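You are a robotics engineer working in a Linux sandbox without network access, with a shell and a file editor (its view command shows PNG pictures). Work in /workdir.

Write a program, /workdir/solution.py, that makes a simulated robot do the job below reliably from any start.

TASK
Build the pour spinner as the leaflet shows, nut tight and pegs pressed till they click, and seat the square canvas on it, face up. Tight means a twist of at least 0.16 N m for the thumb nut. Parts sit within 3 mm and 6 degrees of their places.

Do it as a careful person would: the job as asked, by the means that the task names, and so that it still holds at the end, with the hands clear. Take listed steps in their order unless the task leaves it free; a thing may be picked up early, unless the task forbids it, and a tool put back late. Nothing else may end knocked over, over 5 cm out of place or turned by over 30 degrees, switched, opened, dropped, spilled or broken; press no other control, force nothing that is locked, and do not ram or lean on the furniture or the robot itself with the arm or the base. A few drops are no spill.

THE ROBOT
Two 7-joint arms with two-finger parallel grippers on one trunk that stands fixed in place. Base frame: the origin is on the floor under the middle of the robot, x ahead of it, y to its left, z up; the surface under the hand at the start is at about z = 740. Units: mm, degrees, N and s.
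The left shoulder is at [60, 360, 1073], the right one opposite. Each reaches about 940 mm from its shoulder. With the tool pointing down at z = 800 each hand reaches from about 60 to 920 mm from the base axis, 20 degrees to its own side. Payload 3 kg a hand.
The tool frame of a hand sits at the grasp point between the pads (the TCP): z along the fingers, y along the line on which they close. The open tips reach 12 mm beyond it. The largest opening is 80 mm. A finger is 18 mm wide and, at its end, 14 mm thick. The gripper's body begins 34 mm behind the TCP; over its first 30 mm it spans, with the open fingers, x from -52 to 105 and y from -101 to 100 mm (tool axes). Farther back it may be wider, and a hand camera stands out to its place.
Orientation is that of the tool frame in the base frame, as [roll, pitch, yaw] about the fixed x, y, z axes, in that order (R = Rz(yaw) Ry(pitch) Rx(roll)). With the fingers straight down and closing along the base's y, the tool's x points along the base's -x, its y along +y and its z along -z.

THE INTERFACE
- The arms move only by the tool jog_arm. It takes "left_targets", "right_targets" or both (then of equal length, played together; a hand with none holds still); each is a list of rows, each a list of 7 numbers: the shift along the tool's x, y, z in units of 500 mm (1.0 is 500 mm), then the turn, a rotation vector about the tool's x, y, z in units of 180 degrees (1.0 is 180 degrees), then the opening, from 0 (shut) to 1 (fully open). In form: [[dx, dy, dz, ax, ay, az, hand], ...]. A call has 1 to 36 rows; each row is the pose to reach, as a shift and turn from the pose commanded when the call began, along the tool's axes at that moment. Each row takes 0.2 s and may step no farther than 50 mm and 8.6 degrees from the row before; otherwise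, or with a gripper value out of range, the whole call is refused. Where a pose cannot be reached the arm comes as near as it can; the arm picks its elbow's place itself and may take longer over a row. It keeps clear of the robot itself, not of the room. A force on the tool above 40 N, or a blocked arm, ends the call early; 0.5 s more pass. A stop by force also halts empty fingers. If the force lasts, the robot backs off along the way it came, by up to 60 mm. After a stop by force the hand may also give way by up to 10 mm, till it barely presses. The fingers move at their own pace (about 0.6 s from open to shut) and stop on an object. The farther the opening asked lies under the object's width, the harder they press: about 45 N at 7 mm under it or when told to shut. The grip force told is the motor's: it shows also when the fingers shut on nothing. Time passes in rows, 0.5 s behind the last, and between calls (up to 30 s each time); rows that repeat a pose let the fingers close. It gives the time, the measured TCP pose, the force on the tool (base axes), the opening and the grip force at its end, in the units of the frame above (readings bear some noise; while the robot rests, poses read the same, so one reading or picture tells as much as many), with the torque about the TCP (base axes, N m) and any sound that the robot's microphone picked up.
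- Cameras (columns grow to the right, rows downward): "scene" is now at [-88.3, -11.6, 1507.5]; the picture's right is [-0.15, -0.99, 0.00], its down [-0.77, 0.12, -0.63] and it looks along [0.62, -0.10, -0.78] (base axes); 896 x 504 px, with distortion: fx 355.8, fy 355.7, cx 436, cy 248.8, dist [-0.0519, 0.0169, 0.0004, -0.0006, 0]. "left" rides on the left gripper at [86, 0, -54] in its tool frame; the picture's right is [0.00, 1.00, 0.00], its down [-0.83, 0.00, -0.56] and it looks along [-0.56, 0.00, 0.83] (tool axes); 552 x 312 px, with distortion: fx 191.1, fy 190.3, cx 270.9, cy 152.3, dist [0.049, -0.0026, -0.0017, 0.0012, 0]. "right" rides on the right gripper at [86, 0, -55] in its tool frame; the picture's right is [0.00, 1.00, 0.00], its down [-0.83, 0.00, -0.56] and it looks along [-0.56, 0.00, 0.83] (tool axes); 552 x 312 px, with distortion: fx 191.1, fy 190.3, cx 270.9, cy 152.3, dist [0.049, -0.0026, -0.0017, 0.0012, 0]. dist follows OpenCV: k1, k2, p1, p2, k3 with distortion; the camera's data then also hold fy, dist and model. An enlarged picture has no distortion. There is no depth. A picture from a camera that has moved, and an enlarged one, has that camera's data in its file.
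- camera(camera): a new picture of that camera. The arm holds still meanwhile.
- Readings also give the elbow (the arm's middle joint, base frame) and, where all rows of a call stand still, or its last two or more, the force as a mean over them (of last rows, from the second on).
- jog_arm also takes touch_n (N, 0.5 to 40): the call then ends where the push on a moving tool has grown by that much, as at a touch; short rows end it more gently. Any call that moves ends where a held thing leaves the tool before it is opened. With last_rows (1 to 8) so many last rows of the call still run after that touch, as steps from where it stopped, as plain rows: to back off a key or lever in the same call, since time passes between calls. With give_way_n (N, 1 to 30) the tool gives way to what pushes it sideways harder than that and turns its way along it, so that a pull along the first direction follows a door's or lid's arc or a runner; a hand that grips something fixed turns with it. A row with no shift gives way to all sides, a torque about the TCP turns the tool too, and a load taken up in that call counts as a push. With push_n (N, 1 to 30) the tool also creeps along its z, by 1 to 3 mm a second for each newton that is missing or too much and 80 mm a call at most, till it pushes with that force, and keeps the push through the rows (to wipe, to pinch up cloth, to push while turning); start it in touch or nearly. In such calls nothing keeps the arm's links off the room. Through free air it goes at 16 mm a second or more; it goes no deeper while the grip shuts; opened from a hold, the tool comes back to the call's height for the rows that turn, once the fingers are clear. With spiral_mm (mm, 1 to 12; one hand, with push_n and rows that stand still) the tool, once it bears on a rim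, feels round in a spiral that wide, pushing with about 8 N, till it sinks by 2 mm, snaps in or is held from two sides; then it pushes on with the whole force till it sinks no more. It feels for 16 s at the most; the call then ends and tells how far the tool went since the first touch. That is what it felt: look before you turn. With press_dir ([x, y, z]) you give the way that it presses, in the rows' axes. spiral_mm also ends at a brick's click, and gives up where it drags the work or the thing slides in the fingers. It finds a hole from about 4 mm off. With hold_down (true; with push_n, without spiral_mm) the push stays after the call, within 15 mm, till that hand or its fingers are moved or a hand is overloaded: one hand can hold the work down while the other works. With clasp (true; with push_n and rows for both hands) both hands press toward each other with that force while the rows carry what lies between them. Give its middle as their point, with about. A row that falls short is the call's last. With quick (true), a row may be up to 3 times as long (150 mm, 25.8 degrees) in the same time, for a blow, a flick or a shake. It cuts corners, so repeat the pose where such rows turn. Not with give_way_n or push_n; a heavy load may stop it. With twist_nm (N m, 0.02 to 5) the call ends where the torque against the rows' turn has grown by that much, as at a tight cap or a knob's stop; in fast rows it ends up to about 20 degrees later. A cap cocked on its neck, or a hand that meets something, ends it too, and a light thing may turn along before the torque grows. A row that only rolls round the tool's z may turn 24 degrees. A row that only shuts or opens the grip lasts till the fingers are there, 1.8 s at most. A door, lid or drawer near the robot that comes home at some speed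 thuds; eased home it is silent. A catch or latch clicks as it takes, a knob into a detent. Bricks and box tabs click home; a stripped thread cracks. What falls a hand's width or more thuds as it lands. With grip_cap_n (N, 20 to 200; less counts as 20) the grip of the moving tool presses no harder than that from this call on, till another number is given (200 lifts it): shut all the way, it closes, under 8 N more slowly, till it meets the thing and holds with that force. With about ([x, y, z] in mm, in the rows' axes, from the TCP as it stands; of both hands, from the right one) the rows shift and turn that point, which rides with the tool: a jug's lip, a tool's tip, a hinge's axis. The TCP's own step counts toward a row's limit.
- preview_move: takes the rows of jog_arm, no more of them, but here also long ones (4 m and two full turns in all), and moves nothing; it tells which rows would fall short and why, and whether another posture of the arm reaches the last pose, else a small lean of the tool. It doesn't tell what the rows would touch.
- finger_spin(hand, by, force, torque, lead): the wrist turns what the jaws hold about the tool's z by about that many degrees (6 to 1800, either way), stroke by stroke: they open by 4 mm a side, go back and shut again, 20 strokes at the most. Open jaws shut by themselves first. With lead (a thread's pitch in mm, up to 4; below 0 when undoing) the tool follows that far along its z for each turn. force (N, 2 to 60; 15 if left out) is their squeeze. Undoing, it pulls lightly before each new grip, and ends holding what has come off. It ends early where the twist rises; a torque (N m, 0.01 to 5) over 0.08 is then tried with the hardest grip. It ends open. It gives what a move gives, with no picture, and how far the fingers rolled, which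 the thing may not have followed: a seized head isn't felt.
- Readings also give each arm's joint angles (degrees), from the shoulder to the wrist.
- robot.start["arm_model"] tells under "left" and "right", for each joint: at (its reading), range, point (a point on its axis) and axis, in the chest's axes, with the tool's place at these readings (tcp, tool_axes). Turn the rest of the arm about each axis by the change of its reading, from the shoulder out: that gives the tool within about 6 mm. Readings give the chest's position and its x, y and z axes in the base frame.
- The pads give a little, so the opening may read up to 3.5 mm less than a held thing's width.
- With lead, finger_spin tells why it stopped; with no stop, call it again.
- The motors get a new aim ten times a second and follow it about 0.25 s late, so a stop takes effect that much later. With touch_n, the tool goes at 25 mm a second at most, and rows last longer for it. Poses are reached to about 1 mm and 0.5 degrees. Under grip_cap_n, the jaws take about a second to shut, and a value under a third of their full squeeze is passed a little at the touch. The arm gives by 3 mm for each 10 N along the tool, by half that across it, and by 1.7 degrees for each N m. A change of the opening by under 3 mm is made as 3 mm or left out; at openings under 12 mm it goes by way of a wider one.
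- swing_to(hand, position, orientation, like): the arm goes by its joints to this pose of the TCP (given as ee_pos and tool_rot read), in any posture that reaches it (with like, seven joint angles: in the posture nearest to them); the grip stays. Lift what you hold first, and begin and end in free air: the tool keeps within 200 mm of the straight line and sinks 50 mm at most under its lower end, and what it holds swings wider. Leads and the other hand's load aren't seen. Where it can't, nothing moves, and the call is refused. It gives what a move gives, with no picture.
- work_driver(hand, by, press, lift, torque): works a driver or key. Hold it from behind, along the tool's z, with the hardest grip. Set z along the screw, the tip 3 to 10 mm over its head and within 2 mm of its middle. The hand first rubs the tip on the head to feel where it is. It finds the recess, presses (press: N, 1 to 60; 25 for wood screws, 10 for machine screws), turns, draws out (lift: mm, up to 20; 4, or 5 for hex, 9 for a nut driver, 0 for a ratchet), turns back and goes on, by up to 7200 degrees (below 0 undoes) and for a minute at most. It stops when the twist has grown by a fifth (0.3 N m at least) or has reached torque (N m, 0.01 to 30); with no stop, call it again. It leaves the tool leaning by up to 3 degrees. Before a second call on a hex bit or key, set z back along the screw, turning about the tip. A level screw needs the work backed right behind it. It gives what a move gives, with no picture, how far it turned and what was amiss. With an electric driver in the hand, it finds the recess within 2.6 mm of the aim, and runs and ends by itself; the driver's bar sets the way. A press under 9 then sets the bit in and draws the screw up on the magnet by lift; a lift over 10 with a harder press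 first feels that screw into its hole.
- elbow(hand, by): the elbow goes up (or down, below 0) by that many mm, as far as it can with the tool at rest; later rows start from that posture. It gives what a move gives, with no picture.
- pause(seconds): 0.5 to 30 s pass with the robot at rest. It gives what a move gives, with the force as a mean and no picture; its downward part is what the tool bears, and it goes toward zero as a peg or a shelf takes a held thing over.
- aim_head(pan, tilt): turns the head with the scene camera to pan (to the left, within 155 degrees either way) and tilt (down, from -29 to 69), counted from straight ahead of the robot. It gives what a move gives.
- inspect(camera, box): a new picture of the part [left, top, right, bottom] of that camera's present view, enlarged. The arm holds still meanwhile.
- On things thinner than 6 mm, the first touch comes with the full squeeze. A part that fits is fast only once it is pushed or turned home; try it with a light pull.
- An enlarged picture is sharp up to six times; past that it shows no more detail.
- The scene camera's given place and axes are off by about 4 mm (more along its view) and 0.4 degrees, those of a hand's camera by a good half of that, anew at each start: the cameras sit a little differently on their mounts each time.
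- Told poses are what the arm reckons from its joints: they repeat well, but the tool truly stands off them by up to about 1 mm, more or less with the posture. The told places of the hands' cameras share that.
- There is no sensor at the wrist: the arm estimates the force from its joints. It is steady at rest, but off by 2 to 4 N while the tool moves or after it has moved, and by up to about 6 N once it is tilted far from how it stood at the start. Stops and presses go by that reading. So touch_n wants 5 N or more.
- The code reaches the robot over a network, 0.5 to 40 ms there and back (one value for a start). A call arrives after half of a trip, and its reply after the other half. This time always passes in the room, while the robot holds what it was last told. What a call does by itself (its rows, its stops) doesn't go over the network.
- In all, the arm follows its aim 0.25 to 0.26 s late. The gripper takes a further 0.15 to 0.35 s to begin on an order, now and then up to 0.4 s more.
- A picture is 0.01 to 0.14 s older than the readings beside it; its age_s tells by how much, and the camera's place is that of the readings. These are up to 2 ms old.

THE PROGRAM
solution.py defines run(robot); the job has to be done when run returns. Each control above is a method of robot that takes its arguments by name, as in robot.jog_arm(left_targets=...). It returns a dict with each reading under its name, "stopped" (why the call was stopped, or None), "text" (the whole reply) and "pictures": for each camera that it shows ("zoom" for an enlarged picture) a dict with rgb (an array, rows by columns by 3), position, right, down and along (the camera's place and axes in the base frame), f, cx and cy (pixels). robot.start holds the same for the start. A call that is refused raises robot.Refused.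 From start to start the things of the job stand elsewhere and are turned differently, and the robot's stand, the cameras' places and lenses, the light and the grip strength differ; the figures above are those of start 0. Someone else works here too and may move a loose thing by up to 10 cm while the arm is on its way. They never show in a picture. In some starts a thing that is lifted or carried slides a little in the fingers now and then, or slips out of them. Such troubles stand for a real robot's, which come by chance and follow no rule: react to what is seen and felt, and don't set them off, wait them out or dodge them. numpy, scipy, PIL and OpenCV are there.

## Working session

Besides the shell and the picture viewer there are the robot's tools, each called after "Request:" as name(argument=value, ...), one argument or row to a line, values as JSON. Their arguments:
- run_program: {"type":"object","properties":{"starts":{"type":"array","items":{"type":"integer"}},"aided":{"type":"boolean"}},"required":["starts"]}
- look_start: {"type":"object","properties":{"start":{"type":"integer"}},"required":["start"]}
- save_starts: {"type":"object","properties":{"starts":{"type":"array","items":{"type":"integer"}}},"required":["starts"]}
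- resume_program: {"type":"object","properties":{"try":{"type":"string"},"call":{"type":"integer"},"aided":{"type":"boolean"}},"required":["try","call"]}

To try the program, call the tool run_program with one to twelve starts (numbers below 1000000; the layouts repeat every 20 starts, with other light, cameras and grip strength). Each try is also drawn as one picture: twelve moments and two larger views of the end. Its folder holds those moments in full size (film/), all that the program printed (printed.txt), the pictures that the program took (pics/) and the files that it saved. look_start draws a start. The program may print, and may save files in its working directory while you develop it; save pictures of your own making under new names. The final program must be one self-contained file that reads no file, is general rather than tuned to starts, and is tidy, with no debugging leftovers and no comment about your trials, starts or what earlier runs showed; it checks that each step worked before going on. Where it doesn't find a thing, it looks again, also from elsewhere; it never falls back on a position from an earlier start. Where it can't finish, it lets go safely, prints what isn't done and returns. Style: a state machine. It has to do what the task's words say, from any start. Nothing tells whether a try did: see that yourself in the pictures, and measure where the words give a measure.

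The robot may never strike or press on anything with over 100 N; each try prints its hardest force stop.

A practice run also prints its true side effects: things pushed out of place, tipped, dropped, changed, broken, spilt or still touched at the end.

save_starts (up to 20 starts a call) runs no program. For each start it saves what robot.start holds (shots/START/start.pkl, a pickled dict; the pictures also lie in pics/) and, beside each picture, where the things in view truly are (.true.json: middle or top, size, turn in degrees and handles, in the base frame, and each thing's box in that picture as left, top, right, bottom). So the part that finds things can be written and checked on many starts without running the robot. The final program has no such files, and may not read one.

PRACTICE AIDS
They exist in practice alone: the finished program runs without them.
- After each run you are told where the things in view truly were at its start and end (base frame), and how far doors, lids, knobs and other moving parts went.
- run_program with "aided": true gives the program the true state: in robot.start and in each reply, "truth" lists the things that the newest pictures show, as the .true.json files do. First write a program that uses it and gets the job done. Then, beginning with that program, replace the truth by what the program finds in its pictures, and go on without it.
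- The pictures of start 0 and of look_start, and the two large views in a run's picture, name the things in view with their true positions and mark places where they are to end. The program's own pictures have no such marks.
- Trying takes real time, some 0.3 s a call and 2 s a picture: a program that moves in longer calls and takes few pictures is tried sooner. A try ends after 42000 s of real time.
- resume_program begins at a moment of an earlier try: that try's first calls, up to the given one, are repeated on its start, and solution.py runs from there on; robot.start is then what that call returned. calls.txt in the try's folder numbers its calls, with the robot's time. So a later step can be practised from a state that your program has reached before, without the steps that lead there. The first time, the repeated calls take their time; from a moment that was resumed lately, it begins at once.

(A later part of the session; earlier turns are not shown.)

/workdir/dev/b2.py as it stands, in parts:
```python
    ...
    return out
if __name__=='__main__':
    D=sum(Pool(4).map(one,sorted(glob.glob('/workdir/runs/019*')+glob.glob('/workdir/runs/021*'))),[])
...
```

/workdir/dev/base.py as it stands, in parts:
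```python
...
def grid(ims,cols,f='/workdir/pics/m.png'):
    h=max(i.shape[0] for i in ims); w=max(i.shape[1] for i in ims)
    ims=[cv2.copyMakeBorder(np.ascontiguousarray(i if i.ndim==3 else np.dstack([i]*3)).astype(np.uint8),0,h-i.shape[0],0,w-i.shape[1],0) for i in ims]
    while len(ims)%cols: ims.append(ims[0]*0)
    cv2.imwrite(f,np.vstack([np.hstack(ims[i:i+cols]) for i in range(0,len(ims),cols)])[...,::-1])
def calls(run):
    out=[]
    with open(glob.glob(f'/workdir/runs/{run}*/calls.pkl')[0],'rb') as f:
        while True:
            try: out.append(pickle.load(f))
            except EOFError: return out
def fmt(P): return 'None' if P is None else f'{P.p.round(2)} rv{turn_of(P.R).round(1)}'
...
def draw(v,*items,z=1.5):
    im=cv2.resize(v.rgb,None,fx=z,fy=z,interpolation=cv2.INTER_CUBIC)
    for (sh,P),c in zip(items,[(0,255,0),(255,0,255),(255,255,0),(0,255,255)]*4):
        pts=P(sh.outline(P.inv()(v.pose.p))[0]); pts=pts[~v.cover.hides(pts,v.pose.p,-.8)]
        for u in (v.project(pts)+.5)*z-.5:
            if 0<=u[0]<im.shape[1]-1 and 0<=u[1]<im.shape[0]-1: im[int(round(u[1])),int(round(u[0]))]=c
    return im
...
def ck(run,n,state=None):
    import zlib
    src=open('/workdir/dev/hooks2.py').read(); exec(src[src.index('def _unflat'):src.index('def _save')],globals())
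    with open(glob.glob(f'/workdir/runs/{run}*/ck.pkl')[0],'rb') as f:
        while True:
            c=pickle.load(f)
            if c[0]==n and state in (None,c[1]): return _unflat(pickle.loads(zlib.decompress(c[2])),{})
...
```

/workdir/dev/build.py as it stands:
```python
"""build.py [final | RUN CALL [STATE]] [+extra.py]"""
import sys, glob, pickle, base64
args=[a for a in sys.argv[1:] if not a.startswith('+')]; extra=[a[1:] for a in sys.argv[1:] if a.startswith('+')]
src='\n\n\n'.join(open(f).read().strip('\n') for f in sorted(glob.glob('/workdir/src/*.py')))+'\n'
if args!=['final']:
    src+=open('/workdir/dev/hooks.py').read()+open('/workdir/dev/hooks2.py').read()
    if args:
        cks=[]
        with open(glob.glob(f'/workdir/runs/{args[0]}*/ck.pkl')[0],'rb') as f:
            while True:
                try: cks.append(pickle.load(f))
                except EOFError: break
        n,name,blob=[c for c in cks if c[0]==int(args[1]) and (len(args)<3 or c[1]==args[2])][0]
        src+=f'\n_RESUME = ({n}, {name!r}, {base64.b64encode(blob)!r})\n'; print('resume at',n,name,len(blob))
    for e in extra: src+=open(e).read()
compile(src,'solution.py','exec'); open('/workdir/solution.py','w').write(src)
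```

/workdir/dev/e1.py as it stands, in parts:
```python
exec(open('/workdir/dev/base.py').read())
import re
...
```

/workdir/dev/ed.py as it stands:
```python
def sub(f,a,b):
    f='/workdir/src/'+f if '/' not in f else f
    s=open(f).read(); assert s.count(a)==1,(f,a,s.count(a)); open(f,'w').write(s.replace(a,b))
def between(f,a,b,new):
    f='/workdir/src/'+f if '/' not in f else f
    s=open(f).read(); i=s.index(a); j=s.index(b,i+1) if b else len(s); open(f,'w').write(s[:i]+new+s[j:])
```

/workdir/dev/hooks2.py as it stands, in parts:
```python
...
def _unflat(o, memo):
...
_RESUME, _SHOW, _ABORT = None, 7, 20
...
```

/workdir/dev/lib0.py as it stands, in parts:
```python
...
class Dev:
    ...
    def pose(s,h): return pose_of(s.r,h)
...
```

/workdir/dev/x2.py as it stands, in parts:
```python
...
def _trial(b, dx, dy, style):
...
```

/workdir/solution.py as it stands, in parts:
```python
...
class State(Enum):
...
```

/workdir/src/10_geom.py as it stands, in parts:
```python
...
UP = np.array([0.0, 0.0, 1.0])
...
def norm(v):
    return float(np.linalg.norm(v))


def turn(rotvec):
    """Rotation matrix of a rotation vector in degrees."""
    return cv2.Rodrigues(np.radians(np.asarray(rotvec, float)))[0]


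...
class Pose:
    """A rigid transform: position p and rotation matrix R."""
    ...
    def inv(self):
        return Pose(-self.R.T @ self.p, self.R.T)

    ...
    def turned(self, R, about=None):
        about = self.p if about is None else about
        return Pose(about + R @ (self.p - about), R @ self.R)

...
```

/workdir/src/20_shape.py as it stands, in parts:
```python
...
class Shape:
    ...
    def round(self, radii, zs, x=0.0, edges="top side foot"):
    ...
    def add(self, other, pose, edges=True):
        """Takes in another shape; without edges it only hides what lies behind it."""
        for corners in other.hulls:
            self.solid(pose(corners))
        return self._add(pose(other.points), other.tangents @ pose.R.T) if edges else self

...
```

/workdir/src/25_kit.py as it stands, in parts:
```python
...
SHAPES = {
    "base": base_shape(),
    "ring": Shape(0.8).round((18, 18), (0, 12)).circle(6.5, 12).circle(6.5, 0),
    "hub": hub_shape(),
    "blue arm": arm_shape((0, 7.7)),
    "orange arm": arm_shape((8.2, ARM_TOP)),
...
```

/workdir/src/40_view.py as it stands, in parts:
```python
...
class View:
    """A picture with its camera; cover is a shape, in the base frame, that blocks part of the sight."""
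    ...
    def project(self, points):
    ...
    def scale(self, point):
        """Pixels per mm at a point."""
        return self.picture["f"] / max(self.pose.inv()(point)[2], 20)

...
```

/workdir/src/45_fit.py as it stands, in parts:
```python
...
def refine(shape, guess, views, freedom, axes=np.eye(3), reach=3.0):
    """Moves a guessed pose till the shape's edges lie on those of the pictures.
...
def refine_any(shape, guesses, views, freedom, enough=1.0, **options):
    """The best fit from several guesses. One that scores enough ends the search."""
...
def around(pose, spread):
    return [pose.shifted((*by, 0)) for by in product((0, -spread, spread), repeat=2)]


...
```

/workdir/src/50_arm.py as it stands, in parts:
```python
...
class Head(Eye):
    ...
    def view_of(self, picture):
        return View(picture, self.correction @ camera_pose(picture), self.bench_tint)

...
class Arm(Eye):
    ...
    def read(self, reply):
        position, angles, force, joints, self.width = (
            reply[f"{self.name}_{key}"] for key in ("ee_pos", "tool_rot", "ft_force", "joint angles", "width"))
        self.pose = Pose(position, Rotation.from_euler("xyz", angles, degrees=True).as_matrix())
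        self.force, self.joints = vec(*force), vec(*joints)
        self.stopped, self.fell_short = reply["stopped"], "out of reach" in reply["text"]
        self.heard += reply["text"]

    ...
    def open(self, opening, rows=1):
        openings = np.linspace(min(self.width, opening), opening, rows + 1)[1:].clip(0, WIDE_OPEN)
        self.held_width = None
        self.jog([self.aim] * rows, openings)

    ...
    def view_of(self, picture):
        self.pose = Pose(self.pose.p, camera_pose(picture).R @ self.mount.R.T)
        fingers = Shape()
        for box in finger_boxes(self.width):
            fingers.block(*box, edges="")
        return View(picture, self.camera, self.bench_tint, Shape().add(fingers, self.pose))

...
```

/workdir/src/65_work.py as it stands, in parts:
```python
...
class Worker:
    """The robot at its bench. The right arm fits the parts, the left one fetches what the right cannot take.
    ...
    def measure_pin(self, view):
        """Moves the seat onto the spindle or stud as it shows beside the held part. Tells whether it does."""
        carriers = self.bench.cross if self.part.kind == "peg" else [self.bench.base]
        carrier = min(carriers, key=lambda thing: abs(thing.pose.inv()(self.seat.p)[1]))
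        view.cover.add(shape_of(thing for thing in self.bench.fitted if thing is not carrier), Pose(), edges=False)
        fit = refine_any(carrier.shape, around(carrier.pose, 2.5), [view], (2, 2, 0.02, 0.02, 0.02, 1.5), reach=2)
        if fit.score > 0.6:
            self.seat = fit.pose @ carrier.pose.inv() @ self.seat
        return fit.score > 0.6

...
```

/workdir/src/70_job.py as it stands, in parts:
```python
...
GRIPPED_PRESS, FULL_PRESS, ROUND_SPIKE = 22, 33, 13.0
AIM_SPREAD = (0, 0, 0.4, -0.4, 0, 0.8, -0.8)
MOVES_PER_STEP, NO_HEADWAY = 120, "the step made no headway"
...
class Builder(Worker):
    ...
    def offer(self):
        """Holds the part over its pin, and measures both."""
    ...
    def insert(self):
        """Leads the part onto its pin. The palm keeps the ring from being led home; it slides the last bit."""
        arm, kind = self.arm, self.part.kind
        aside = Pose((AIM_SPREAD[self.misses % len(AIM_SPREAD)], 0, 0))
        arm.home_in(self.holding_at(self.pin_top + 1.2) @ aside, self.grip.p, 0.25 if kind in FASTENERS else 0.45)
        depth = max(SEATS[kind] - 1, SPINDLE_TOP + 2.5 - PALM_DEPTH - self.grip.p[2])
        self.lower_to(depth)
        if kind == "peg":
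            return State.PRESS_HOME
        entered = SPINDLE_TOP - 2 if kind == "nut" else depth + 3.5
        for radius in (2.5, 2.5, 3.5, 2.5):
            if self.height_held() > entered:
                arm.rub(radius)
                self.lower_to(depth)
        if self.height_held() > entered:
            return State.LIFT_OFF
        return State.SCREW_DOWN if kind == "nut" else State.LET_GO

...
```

```bash
cd /workdir && ls runs/*/calls.pkl | cut -d/ -f2 | tr '\n' ' '; echo; ls runs/*/ck.pkl | cut -d/ -f2 | tr '\n' ' '; echo; cat dev/hooks.py | cut -c1-220 | head -50; sed -n 1,110p src/45_fit.py
```

```text
011_start0 012_start0 012_start4 013_start4 014_start4 015_start0 016_start4 017_start0 017_start2 017_start3 017_start5 017_start6 018_start0 019_start20 019_start26 019_start27 019_start29 019_start40 019_start41 020_start20 021_start42 021_start44 021_start45 021_start48 021_start49 026_start121 028_start148 028_start161 028_start162 028_start165 028_start166 028_start167 028_start168 030_start35 033_start39 033_start50 033_start54 033_start55 033_start58 034_start52 035_start72 035_start75 035_start76 035_start77 035_start79 036_start200 036_start97 036_start99 
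012_start0 016_start4 023_start62 034_start52 037_start73 

# ---- dev hooks
import pickle, time, traceback
np.set_printoptions(precision=2, suppress=True, linewidth=170)
_LOG = []
def log(*a):
    with open('dev.txt', 'a') as f: print(f'[{_N[0]}]', *a, file=f)
_N = [0]
def fmt(P): return 'None' if P is None else f'{P.p.round(2)} rv{turn_of(P.R).round(1)}'
class Proxy:
    def __init__(s, robot):
        s._r = robot; s.start = robot.start; s.Refused = robot.Refused
        s._f = open('calls.pkl', 'wb'); pickle.dump(('start', {}, dict(robot.start)), s._f)
    def __getattr__(s, name):
        def call(**kw):
            _N[0] += 1
            try: r = getattr(s._r, name)(**kw)
            except s.Refused as e:
                pickle.dump((name, kw, str(e)), s._f); log('REFUSED', name, e); raise
            pickle.dump((name, kw, dict(r)), s._f); s._f.flush()
            extra = [l for l in r['text'].split('\n') if not l.startswith(('left_', 'right_', 'chest', 'head pan', 't: '))]
            side = 'left' if 'left_targets' in kw or kw.get('hand') == 'left' else 'right'
            with open('trace.txt', 'a') as f:
                print(_N[0], r.get('t'), name, side[0], {k: (len(v) if 'targets' in k else v) for k, v in kw.items()}, *(r.get(side + '_' + k, '') for k in ('ee_pos', 'tool_rot', 'ft_force', 'width', 'finger_force', 'joi
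            return r
        return call
# ------------------------------------------------------------------ fitting shapes to pictures

Fit = namedtuple("Fit", "pose score edges", defaults=[1])

# How far a fit may stray from its guess: mm along and degrees about three axes.
ON_SUPPORT = (20, 20, 0.3, 0.01, 0.01, 20)
ROUND_ON_SUPPORT = (20, 20, 0.3, 0.01, 0.01, 0.01)
ANYWHERE = (20, 20, 20, 20, 20, 20)
UNTURNED = (20, 20, 20, 0.01, 0.01, 0.01)
ON_PIN = (3, 3, 5, 2, 2, 10)


def match_edges(shape, pose, view, reach):
    """Pairs the shape's visible edges with edges in the picture, within reach mm.

    Gives for each sample its place, the direction across the edge, the pixels
    per mm, the miss in pixels and whether an edge was found at all.
    """
    points, tangents = shape.outline(pose.inv()(view.pose.p))
    points, tangents = pose(points), tangents @ pose.R.T
    shown = view.sees(points)
    points, tangents = points[shown], tangents[shown]
    if not len(points):
        return points, points, np.zeros(0), np.zeros(0), np.zeros(0, bool)
    uv = view.project(points)
    along = unit(view.project(points + 0.05 * tangents) - uv)
    normal = along[:, ::-1] * (-1, 1)
    across = unit(np.cross(points - view.pose.p, tangents))
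    scale = np.sum((view.project(points + 0.05 * across) - uv) * normal, axis=1) / 0.05

    span = max(3, round(reach * float(np.median(np.abs(scale)))))
    steps = np.arange(-span - 2, span + 3)
    lines = uv[:, None] + steps[None, :, None] * normal[:, None]
    profile = sum(view.sample(view.smooth, lines + slide * along[:, None]) for slide in (-2, 0, 2)) / 3
    slope = np.linalg.norm(profile[:, 2:] - profile[:, :-2], axis=2) / 2
    before, here, after = slope[:, :-2], slope[:, 1:-1], slope[:, 2:]
    peak = (here >= before) & (here > after) & (here > view.grain)
    offset = steps[2:-2] + 0.5 * (before - after) / np.minimum(before - 2 * here + after, -1e-6)
    merit = peak * np.sqrt(here) * np.exp(-1.5 * (steps[2:-2] / span) ** 2)
    best = np.arange(len(points)), merit.argmax(1)
    return points, across, scale, offset[best], peak[best]


def refine(shape, guess, views, freedom, axes=np.eye(3), reach=3.0):
    """Moves a guessed pose till the shape's edges lie on those of the pictures.

    The score is the share of its visible edges that then do.
    """
    pose, strayed, stiffness = guess, np.zeros(6), 1 / vec(*freedom) ** 2
    for reach in [reach] + list(np.geomspace(reach, 0.4, 6)):
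        points, across, scale, miss, found = map(
            np.concatenate, zip(*(match_edges(shape, pose, view, reach) for view in views)))
        if found.sum() < 20:
            return Fit(guess, 0.0)
        pivot = pose(shape.middle)
        J = np.hstack([across @ axes, np.radians(np.cross(points - pivot, across) @ axes)]) * scale[:, None]
        J, miss, scale = J[found], miss[found], np.abs(scale[found])
        step = np.zeros(6)
        for _ in range(6):
            weight = 1 / (1 + ((miss - J @ step) / np.maximum(reach * scale / 3, 1)) ** 2) ** 2
            weight /= (3 + reach * scale) ** 2
            step = np.linalg.solve(J.T @ (J * weight[:, None]) + np.diag(stiffness),
                                   J.T @ (weight * miss) - stiffness * strayed)
        strayed += step
        pose = pose.turned(turn(axes @ step[3:]), pivot).shifted(axes @ step[:3])
    on_edge = np.abs(miss - J @ step) < np.maximum(0.35 * scale, 1.2)
    return Fit(pose, float(on_edge.sum() / len(found)), len(found))


def best_fit(fits):
    """Among fits that score alike, the one that accounts for more edges wins."""
    return max(fits, key=lambda fit: fit.score + 0.15 * math.log(fit.edges), default=Fit(None, 0.0))


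def refine_any(shape, guesses, views, freedom, enough=1.0, **options):
    """The best fit from several guesses. One that scores enough ends the search."""
    fits = []
    for guess in guesses:
        fits.append(refine(shape, guess, views, freedom, **options))
        if fits[-1].score > enough:
            break
    return best_fit(fits)


def around(pose, spread):
    return [pose.shifted((*by, 0)) for by in product((0, -spread, spread), repeat=2)]


def colour_hits(view, kind, pose):
    """For each point of a part that is in sight, whether it shows in the part's colour."""
    points = pose(SHAPES[kind].cloud)
    points = points[view.sees(points)]
    return np.any([view.shows(kind, points + view.pose.R @ (*by, 0)) for by in product((-1.5, 1.5), repeat=2)], axis=0)


def colour_share(views, kind, pose):
    hits = np.concatenate([colour_hits(view, kind, pose) for view in views])
    return float(hits.sum() / max(len(hits), 10))


def resting_turns(kind):
    """The ways in which a part can lie on a flat top."""
    flips = {
        "ring": [((0, 0, 0), 1), ((0, 90, 0), 180)],
        "nut": [((0, 0, 0), 1), ((0, 90, 0), 360), ((0, 180, 0), 1)],
        "peg": [((0, 0, 0), 1), ((0, 90, 0), 360), ((0, 138, 0), 360)],
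        "hub": [((0, 0, 0), 90), ((0, 90, 0), 360), ((0, 180, 0), 90)],
    }.get(kind, [((0, 0, 0), 180), ((90, 0, 0), 360), ((133, 0, 0), 360)])
    step = 4 if kind in ARMS else 10
    return [[turn(UP * yaw) @ turn(flip) for yaw in range(0, period, step)] for flip, period in flips]
```

```bash
cd /workdir && grep "^_RESUME = (" runs/037_start73/solution.py > dev/res73.py && cat > dev/x3.py <<'EOF'

def _before(b, s):
    try:
        for dx, dy in ((0, 0), (0, 0.9), (0, 1.5)):
            _trial(b, dx, dy, 'usual')
    except Trouble as t: print('ended', t)
    b.put_back = b.lower_and_open = b.park = lambda: None
    return State.FINISH
EOF
python3 dev/build.py +dev/res73.py +dev/x2.py +dev/x3.py && tail -c 300 solution.py
```

```text
rouble as t: print('ended', t)
    return State.FINISH

def _before(b, s):
    try:
        for dx, dy in ((0, 0), (0, 0.9), (0, 1.5)):
            _trial(b, dx, dy, 'usual')
    except Trouble as t: print('ended', t)
    b.put_back = b.lower_and_open = b.park = lambda: None
    return State.FINISH
```

Request:
resume_program(
  try="036_start73",
  call=266,
  aided=true,
)

```text
start 73: the program crashed; ended at 634 s after 55 calls; force stops 0; side effects: ps peg1 is still touched; picture: runs/038_start73/film.png
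truly, at the start (base frame, mm): thrust ring middle [378.0, -117.0, 746.0], turned 20.0 degrees; slotted hub middle [463.0, -31.0, 754.0], turned -21.0 degrees; blue spinner arm middle [656.0, 103.0, 753.0], turned -4.0 degrees; orange spinner arm middle [609.0, 183.0, 753.0], turned 171.0 degrees; square canvas middle [664.0, -285.0, 783.0], turned -80.0 degrees; thumb nut middle [443.0, 247.0, 747.0], turned 39.0 degrees; canvas peg middle [520.0, 70.0, 752.0], turned 170.0 degrees; canvas peg middle [408.0, 45.0, 752.0], turned -79.0 degrees; canvas peg middle [467.0, 133.0, 752.0], turned -81.0 degrees; canvas peg middle [497.0, -96.0, 752.0], turned -83.0 degrees; long whisk middle [635.0, 283.0, 841.0], turned -90.0 degrees; canvas rest middle [664.0, -285.0, 757.0], turned -80.0 degrees; battery cap middle [510.0, 285.0, 752.0], turned -90.0 degrees; green mixing beaker middle [510.0, 370.0, 779.0], turned -90.0 degrees; spinner base middle [610.0, -40.0, 780.0], turned -90.0 degrees; red-tipped battery middle [635.0, 335.0, 771.0], turned -90.0 degrees
truly, at the end (base frame, mm): thrust ring middle [610.0, -40.0, 770.0], turned 65.0 degrees; slotted hub middle [611.0, -40.0, 790.0], turned -46.0 degrees; blue spinner arm middle [611.0, -40.0, 805.0], turned 134.0 degrees; orange spinner arm middle [611.0, -40.0, 805.0], turned 44.0 degrees; square canvas middle [664.0, -285.0, 783.0], turned -80.0 degrees; thumb nut middle [610.0, -40.0, 817.0], turned 130.0 degrees; canvas peg middle [674.0, 21.0, 823.0], turned 70.0 degrees; canvas peg middle [542.0, -98.0, 841.0], turned -149.0 degrees; canvas peg middle [550.0, 24.0, 823.0], turned -46.0 degrees; canvas peg middle [417.0, -129.0, 752.0], turned -93.0 degrees; spinner base middle [610.0, -40.0, 780.0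], turned -90.0 degrees; canvas rest middle [664.0, -285.0, 757.0], turned -80.0 degrees; spinner leaflet middle [885.0, -76.0, 873.0], turned -90.0 degrees; green mixing beaker middle [510.0, 370.0, 779.0], turned -90.0 degrees; mixer stand base middle [595.0, 524.0, 764.0], turned -90.0 degrees; mixer arm middle [485.0, 684.0, 750.0], turned -90.0 degrees
276 usual [0.16 0.11]  [-0.11  0.51] yaw 45.5 h 73.1 -> 71.0 at 9 --
295 usual [0.25 0.82]  [0.54 1.1 ] yaw 41.0 h 70.9 -> 66.6 at 8 IN
313 usual [0.05 1.64]  [0.11 1.72] yaw 40.9 h 73.3 -> 71.3 at 9 --
Traceback (most recent call last):
  File "solution.py", line 2518, in run
    b.run(state)
    ~~~~~^^^^^^^
  File "solution.py", line 1923, in run
    self.finish()
    ~~~~~~~~~~~^^
  File "solution.py", line 2437, in g
    try: pickle.dump((name, self), open(f'ck_{_N[0]:03d}_{name}.pkl', 'wb')) if False else _save(name, self)
                                                                                           ~~~~~^^^^^^^^^^^^
  File "solution.py", line 2477, in _save
    with open('ck.pkl', 'ab') as f: pickle.dump((_N[0], name, zlib.compress(pickle.dumps(_flat(b, {})), 1)), f)
                                                                            ~~~~~~~~~~~~^^^^^^^^^^^^^^
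AttributeError: Can't get local object '_before.<locals>.<lambda>'
```

```bash
cd /workdir && python3 dev/build.py final; grep -v "measure_cross" runs/038_start73/dev.txt | head -14 | sed -E 's/ +/ /g' | cut -c1-140; cat > dev/k1.py <<'EOF'
exec(open('/workdir/dev/base.py').read())
import zlib,base64
exec(open('/workdir/dev/res73.py').read())
src=open('/workdir/dev/hooks2.py').read(); exec(src[src.index('def _unflat'):src.index('def _save')])
C=calls('038_start73')
class Rep:
    class Refused(Exception): pass
    def __init__(s): s.k=0
    def __getattr__(s,name):
        def call(**kw):
            s.k+=1; assert C[s.k][0]==name; return C[s.k][2]
        return call
b=_unflat(pickle.loads(zlib.decompress(base64.b64decode(_RESUME[2]))),{}); r=Rep()
for o in (b,b.head,b.fitter,b.helper): o.robot=r
keep={}; mp=Worker.measure_pin
def grab(s,v): keep['v']=v; return mp(s,v)
Worker.measure_pin=grab
b.offer(); v=keep['v']; A=b.arm
carrier=min(b.bench.cross,key=lambda t:abs(t.pose.inv()(b.seat.p)[1]))
fit=refine_any(carrier.shape, around(carrier.pose, 2.5), [v], (2, 2, 0.02, 0.02, 0.02, 1.5), reach=2)
peg=A.pose@b.grip
print(v.rgb.shape,v.scale(b.seat.p),fmt(fit.pose),fit.score,fmt(A.mount))
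if __name__=='__main__':
    v2=View(v.picture,v.pose,v.bench_tint)
    im=draw(v,(carrier.shape,fit.pose),z=3); im2=draw(v2,(SHAPES['peg'],peg),z=3); im[(im2==(0,255,0)).all(2)]=(255,255,0)
    c=(v.project(b.seat.p+UP*20)*3).astype(int)
    A.read(C[9][2]); h=A.view_of(C[10][2]['pictures']['zoom'])
    grid([im[max(0,c[1]-400):c[1]+400,max(0,c[0]-330):c[0]+330],cv2.resize(h.rgb,None,fx=1.6,fy=1.6)[:, 200:900]],2)
EOF
python3 dev/k1.py
```

```text
[266] == offer peg 
[272] refine measure_grip peg s=0.95 at [ 547.9 -104. 840.7] d=[ 0.02 -0.03 0. ] r=[-0. -0. 0.]
[272] measure_grip True [-0.95 0.05 13.8 ] rv[-142.8 109.6 0. ]
[272] refine_any measure_pin orange arm s=0.97 [611.02 -40.48 792.81] rv[-0. -0. 45.1]
[275] home_in miss [ 0.2 0.07 -0.39]
[277] lower_to 73.1 off [-0.09 0.49]
[284] == offer peg 
[290] refine measure_grip peg s=0.95 at [542.4 -98.9 840.4] d=[ 0.02 -0. 0. ] r=[-0. 0. 0.]
[290] measure_grip True [-0.97 0.03 13.8 ] rv[-142.8 109.6 0. ]
[290] refine_any measure_pin orange arm s=0.96 [610.75 -39.73 792.81] rv[-0. 0. 40.5]
[294] home_in miss [ 0.23 -0.06 -0.08]
[296] lower_to 70.9 off [0.54 1.1 ]
[303] == offer peg 
[309] refine measure_grip peg s=0.95 at [543.6 -98.6 840.7] d=[0.04 0.02 0. ] r=[-0. 0. 0.]
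(315, 552, 3) 2.9789346530843464 [611.02 -40.48 792.81] rv[-0.  -0.  45.1] 0.9678899082568807 [ 85.75  -0.96 -56.68] rv[-26.8 -26.8  87. ]
```

View /workdir/pics/m.png

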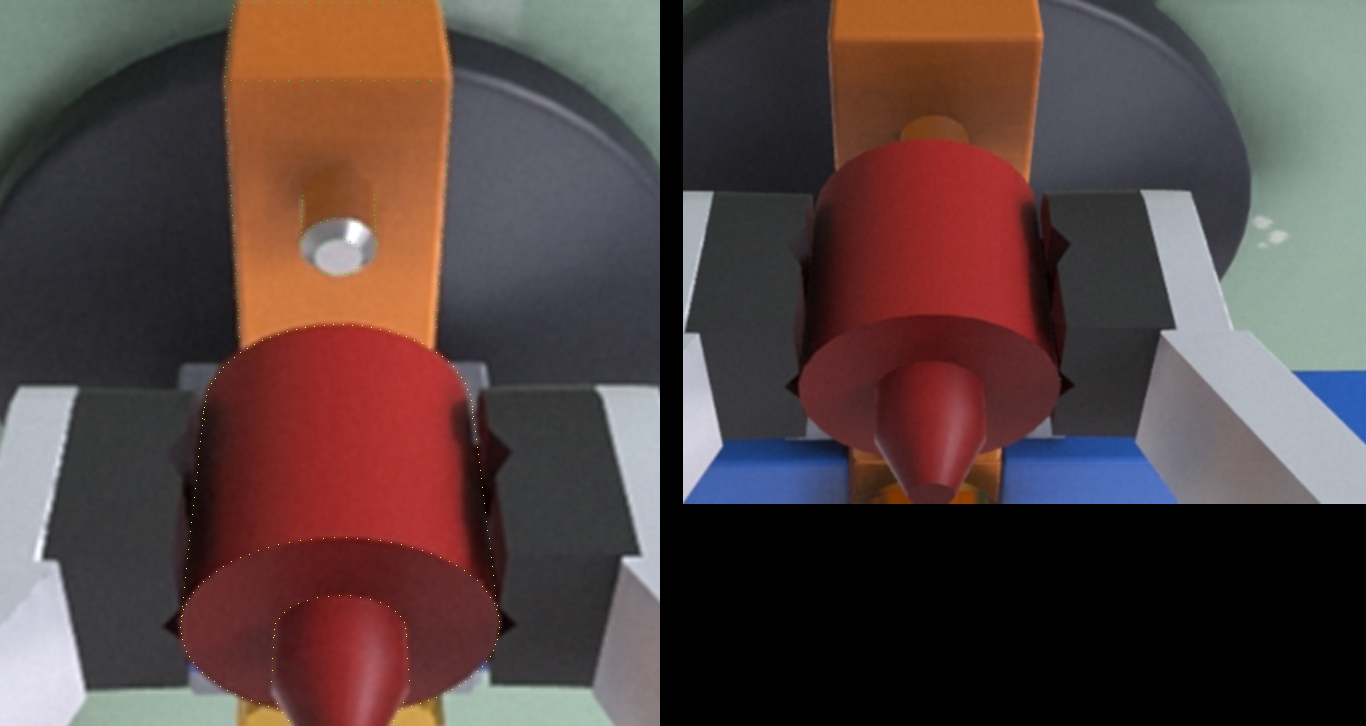

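```bash
cd /workdir && cat > dev/k2.py <<'EOF'
__name__='x'
exec(open('/workdir/dev/k1.py').read())
np.set_printoptions(precision=2,suppress=True)
ims=[]
for n,(name,kw,rep) in enumerate(C):
    if name!='inspect': 
        if n: A.read(rep)
        continue
    h=A.view_of(rep['pictures']['zoom']); tool=A.pose
    if h.scale(tool.p)<3: continue
    pf=refine(SHAPES['peg'],tool@b.grip,[h],(5,0.5,0.05,0.05,0.05,0.3),tool.R)
    pf2=refine(SHAPES['peg'],tool@b.grip,[h],(5,5,5,5,5,0.3),tool.R)
    h.cover.add(SHAPES['peg'],pf.pose,edges=False)
    g=[carrier.pose.turned(turn(UP*a),b.bench.base.pose.p) for a in range(-8,9,1)]
    f=refine_any(carrier.shape,g,[h],(2,2,0.02,0.02,0.02,1.5),reach=2)
    f2=refine(carrier.shape,f.pose,[h],(2,2,3,5,5,1.5),axes=tool.R,reach=1.5)
    stud=lambda P:min((P((x,0,26)) for x in (-88.5,88.5)),key=lambda p:norm(p-tool.p))
    print(n+266,'tool',tool.p.round(1),'peg',(tool.inv()@pf.pose).p,round(pf.score,2),'free',(tool.inv()@pf2.pose).p,(tool.inv()@pf2.pose).R[:2,2]*57.3,'| stud',stud(f.pose),'rel',(pf.pose.p-stud(f.pose))@tool.R,round(f.score,2),'free',(pf.pose.p-stud(f2.pose))@tool.R,(f2.pose.R[:,2]@tool.R)[:2]*57.3,round(f2.score,2))
EOF
python3 dev/k2.py | sed -E 's/ +/ /g'
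```

```text
(315, 552, 3) 2.9789346530843464 [611.02 -40.48 792.81] rv[-0. -0. 45.1] 0.9678899082568807 [ 85.75 -0.96 -56.68] rv[-26.8 -26.8 87. ]
272 tool [ 547.3 -104.6 854.5] peg [-0.95 0.04 13.8 ] 0.95 free [-0.78 -0.14 13.69] [-0.04 0.47] | stud [ 548.47 -103.18 818.81] rel [ 1.04 -0.2 -21.88] 0.84 free [ 1.02 -0.19 -21.8 ] [-0.65 -0.05] 0.81
276 tool [ 548.2 -104.5 834.2] peg [-0.94 0.06 13.8 ] 0.99 free [-0.57 -0.16 13.53] [-0.01 0.54] | stud [ 548.57 -103.02 818.81] rel [ 0.33 -0.67 -1.59] 0.93 free [ 0.36 -0.8 -1.57] [-0.12 0.87] 0.86
290 tool [541.7 -99.5 854.2] peg [-0.97 0.03 13.8 ] 0.95 free [-0.78 -0.1 13.71] [-0.14 0.31] | stud [543.48 -97.22 818.81] rel [ 1.95 -0.58 -21.58] 0.86 free [ 2.09 -0.58 -21.71] [-0.67 -0.07] 0.81
295 tool [542.5 -97.9 833.9] peg [-0.98 0.05 13.8 ] 1.0 free [-0.52 -0.1 13.53] [-0.17 0.39] | stud [543.74 -97.17 818.81] rel [ 0.47 0.28 -1.28] 0.92 free [ 0.62 0.22 -1.33] [0.04 0.25] 0.92
309 tool [542.8 -99.4 854.5] peg [-1.01 0.02 13.8 ] 0.95 free [-0.84 -0.09 13.74] [-0.23 0.3 ] | stud [543.12 -98.03 818.81] rel [ -0.01 -0.64 -21.89] 0.8 free [ 0.03 -0.67 -21.94] [-0.63 0.47] 0.79
313 tool [541.7 -98. 834. ] peg [-1.02 0.05 13.8 ] 0.99 free [-0.48 -0.05 13.5 ] [-0.22 0.26] | stud [542.92 -97.87 818.81] rel [ 0.02 0.73 -1.39] 0.95 free [ 0.05 0.74 -1.4 ] [ 0.05 -0.13] 0.94
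```

```bash
cd /workdir && python3 - <<'EOF'
exec(open('/workdir/dev/ed.py').read())
sub('65_work.py','''            self.seat = fit.pose @ carrier.pose.inv() @ self.seat
''','''            self.seat = Pose(fit.pose(carrier.pose.inv()(self.seat.p) * (1, 0, 1)), self.seat.R)
''')
EOF
python3 dev/build.py final && python3 dev/lint.py; cat > dev/k3.py <<'EOF'
__name__='x'
exec(open('/workdir/dev/k1.py').read())
print(b.seat.p, fit.pose((-88.5,0,16)), fit.pose((88.5,0,16)))
EOF
python3 dev/k3.py; grep -n "measure_pin\|self.seat = " src/*.py | cut -c1-140
```

```text
2403 lines
(315, 552, 3) 2.9789686341650277 [611.02 -40.48 792.81] rv[-0.  -0.  45.1] 0.9678899082568807 [ 85.75  -0.96 -56.68] rv[-26.8 -26.8  87. ]
[ 548.53 -103.14  808.81] [ 548.52 -103.14  808.81] [673.52  22.18 808.81]
src/65_work.py:31:        self.bench = self.part = self.grip = self.seat = None
src/65_work.py:84:        self.seat = self.seat.turned(turn(UP * degrees), self.bench.base.pose.p)
src/65_work.py:314:    def measure_pin(self, view):
src/65_work.py:321:            self.seat = Pose(fit.pose(carrier.pose.inv()(self.seat.p) * (1, 0, 1)), self.seat.R)
src/70_job.py:193:            self.seat = self.free_seats(kind)[0]
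src/70_job.py:196:        self.seat = self.free_seats(kind)[0]
src/70_job.py:202:        if kind in FASTENERS and not self.measure_pin(view) and kind == "peg":
src/70_job.py:305:        self.seat = level(self.part.pose.p, self.seat.yaw).at_height(self.seat.p[2])
src/70_job.py:377:        self.seat = self.free_seats("canvas")[0]
src/70_job.py:474:        self.seat = seat
```

```bash
cd /workdir && python3 - <<'EOF'
exec(open('/workdir/dev/ed.py').read())
sub('70_job.py','AIM_SPREAD = (0, 0, 0.4, -0.4, 0, 0.8, -0.8)','AIM_SPREAD = ((0, 0), (0, 0), (0.5, 0), (-0.5, 0), (0, 0), (0, 0.6), (0, -0.6), (0.9, 0), (-0.9, 0))')
sub('70_job.py','Pose((AIM_SPREAD[self.misses % len(AIM_SPREAD)], 0, 0))','Pose((*AIM_SPREAD[self.misses % len(AIM_SPREAD)], 0))')
EOF
python3 dev/build.py final && python3 dev/lint.py && python3 dev/build.py && rm -rf dev/src_039 && cp -r src dev/src_039
```

```text
2403 lines
```

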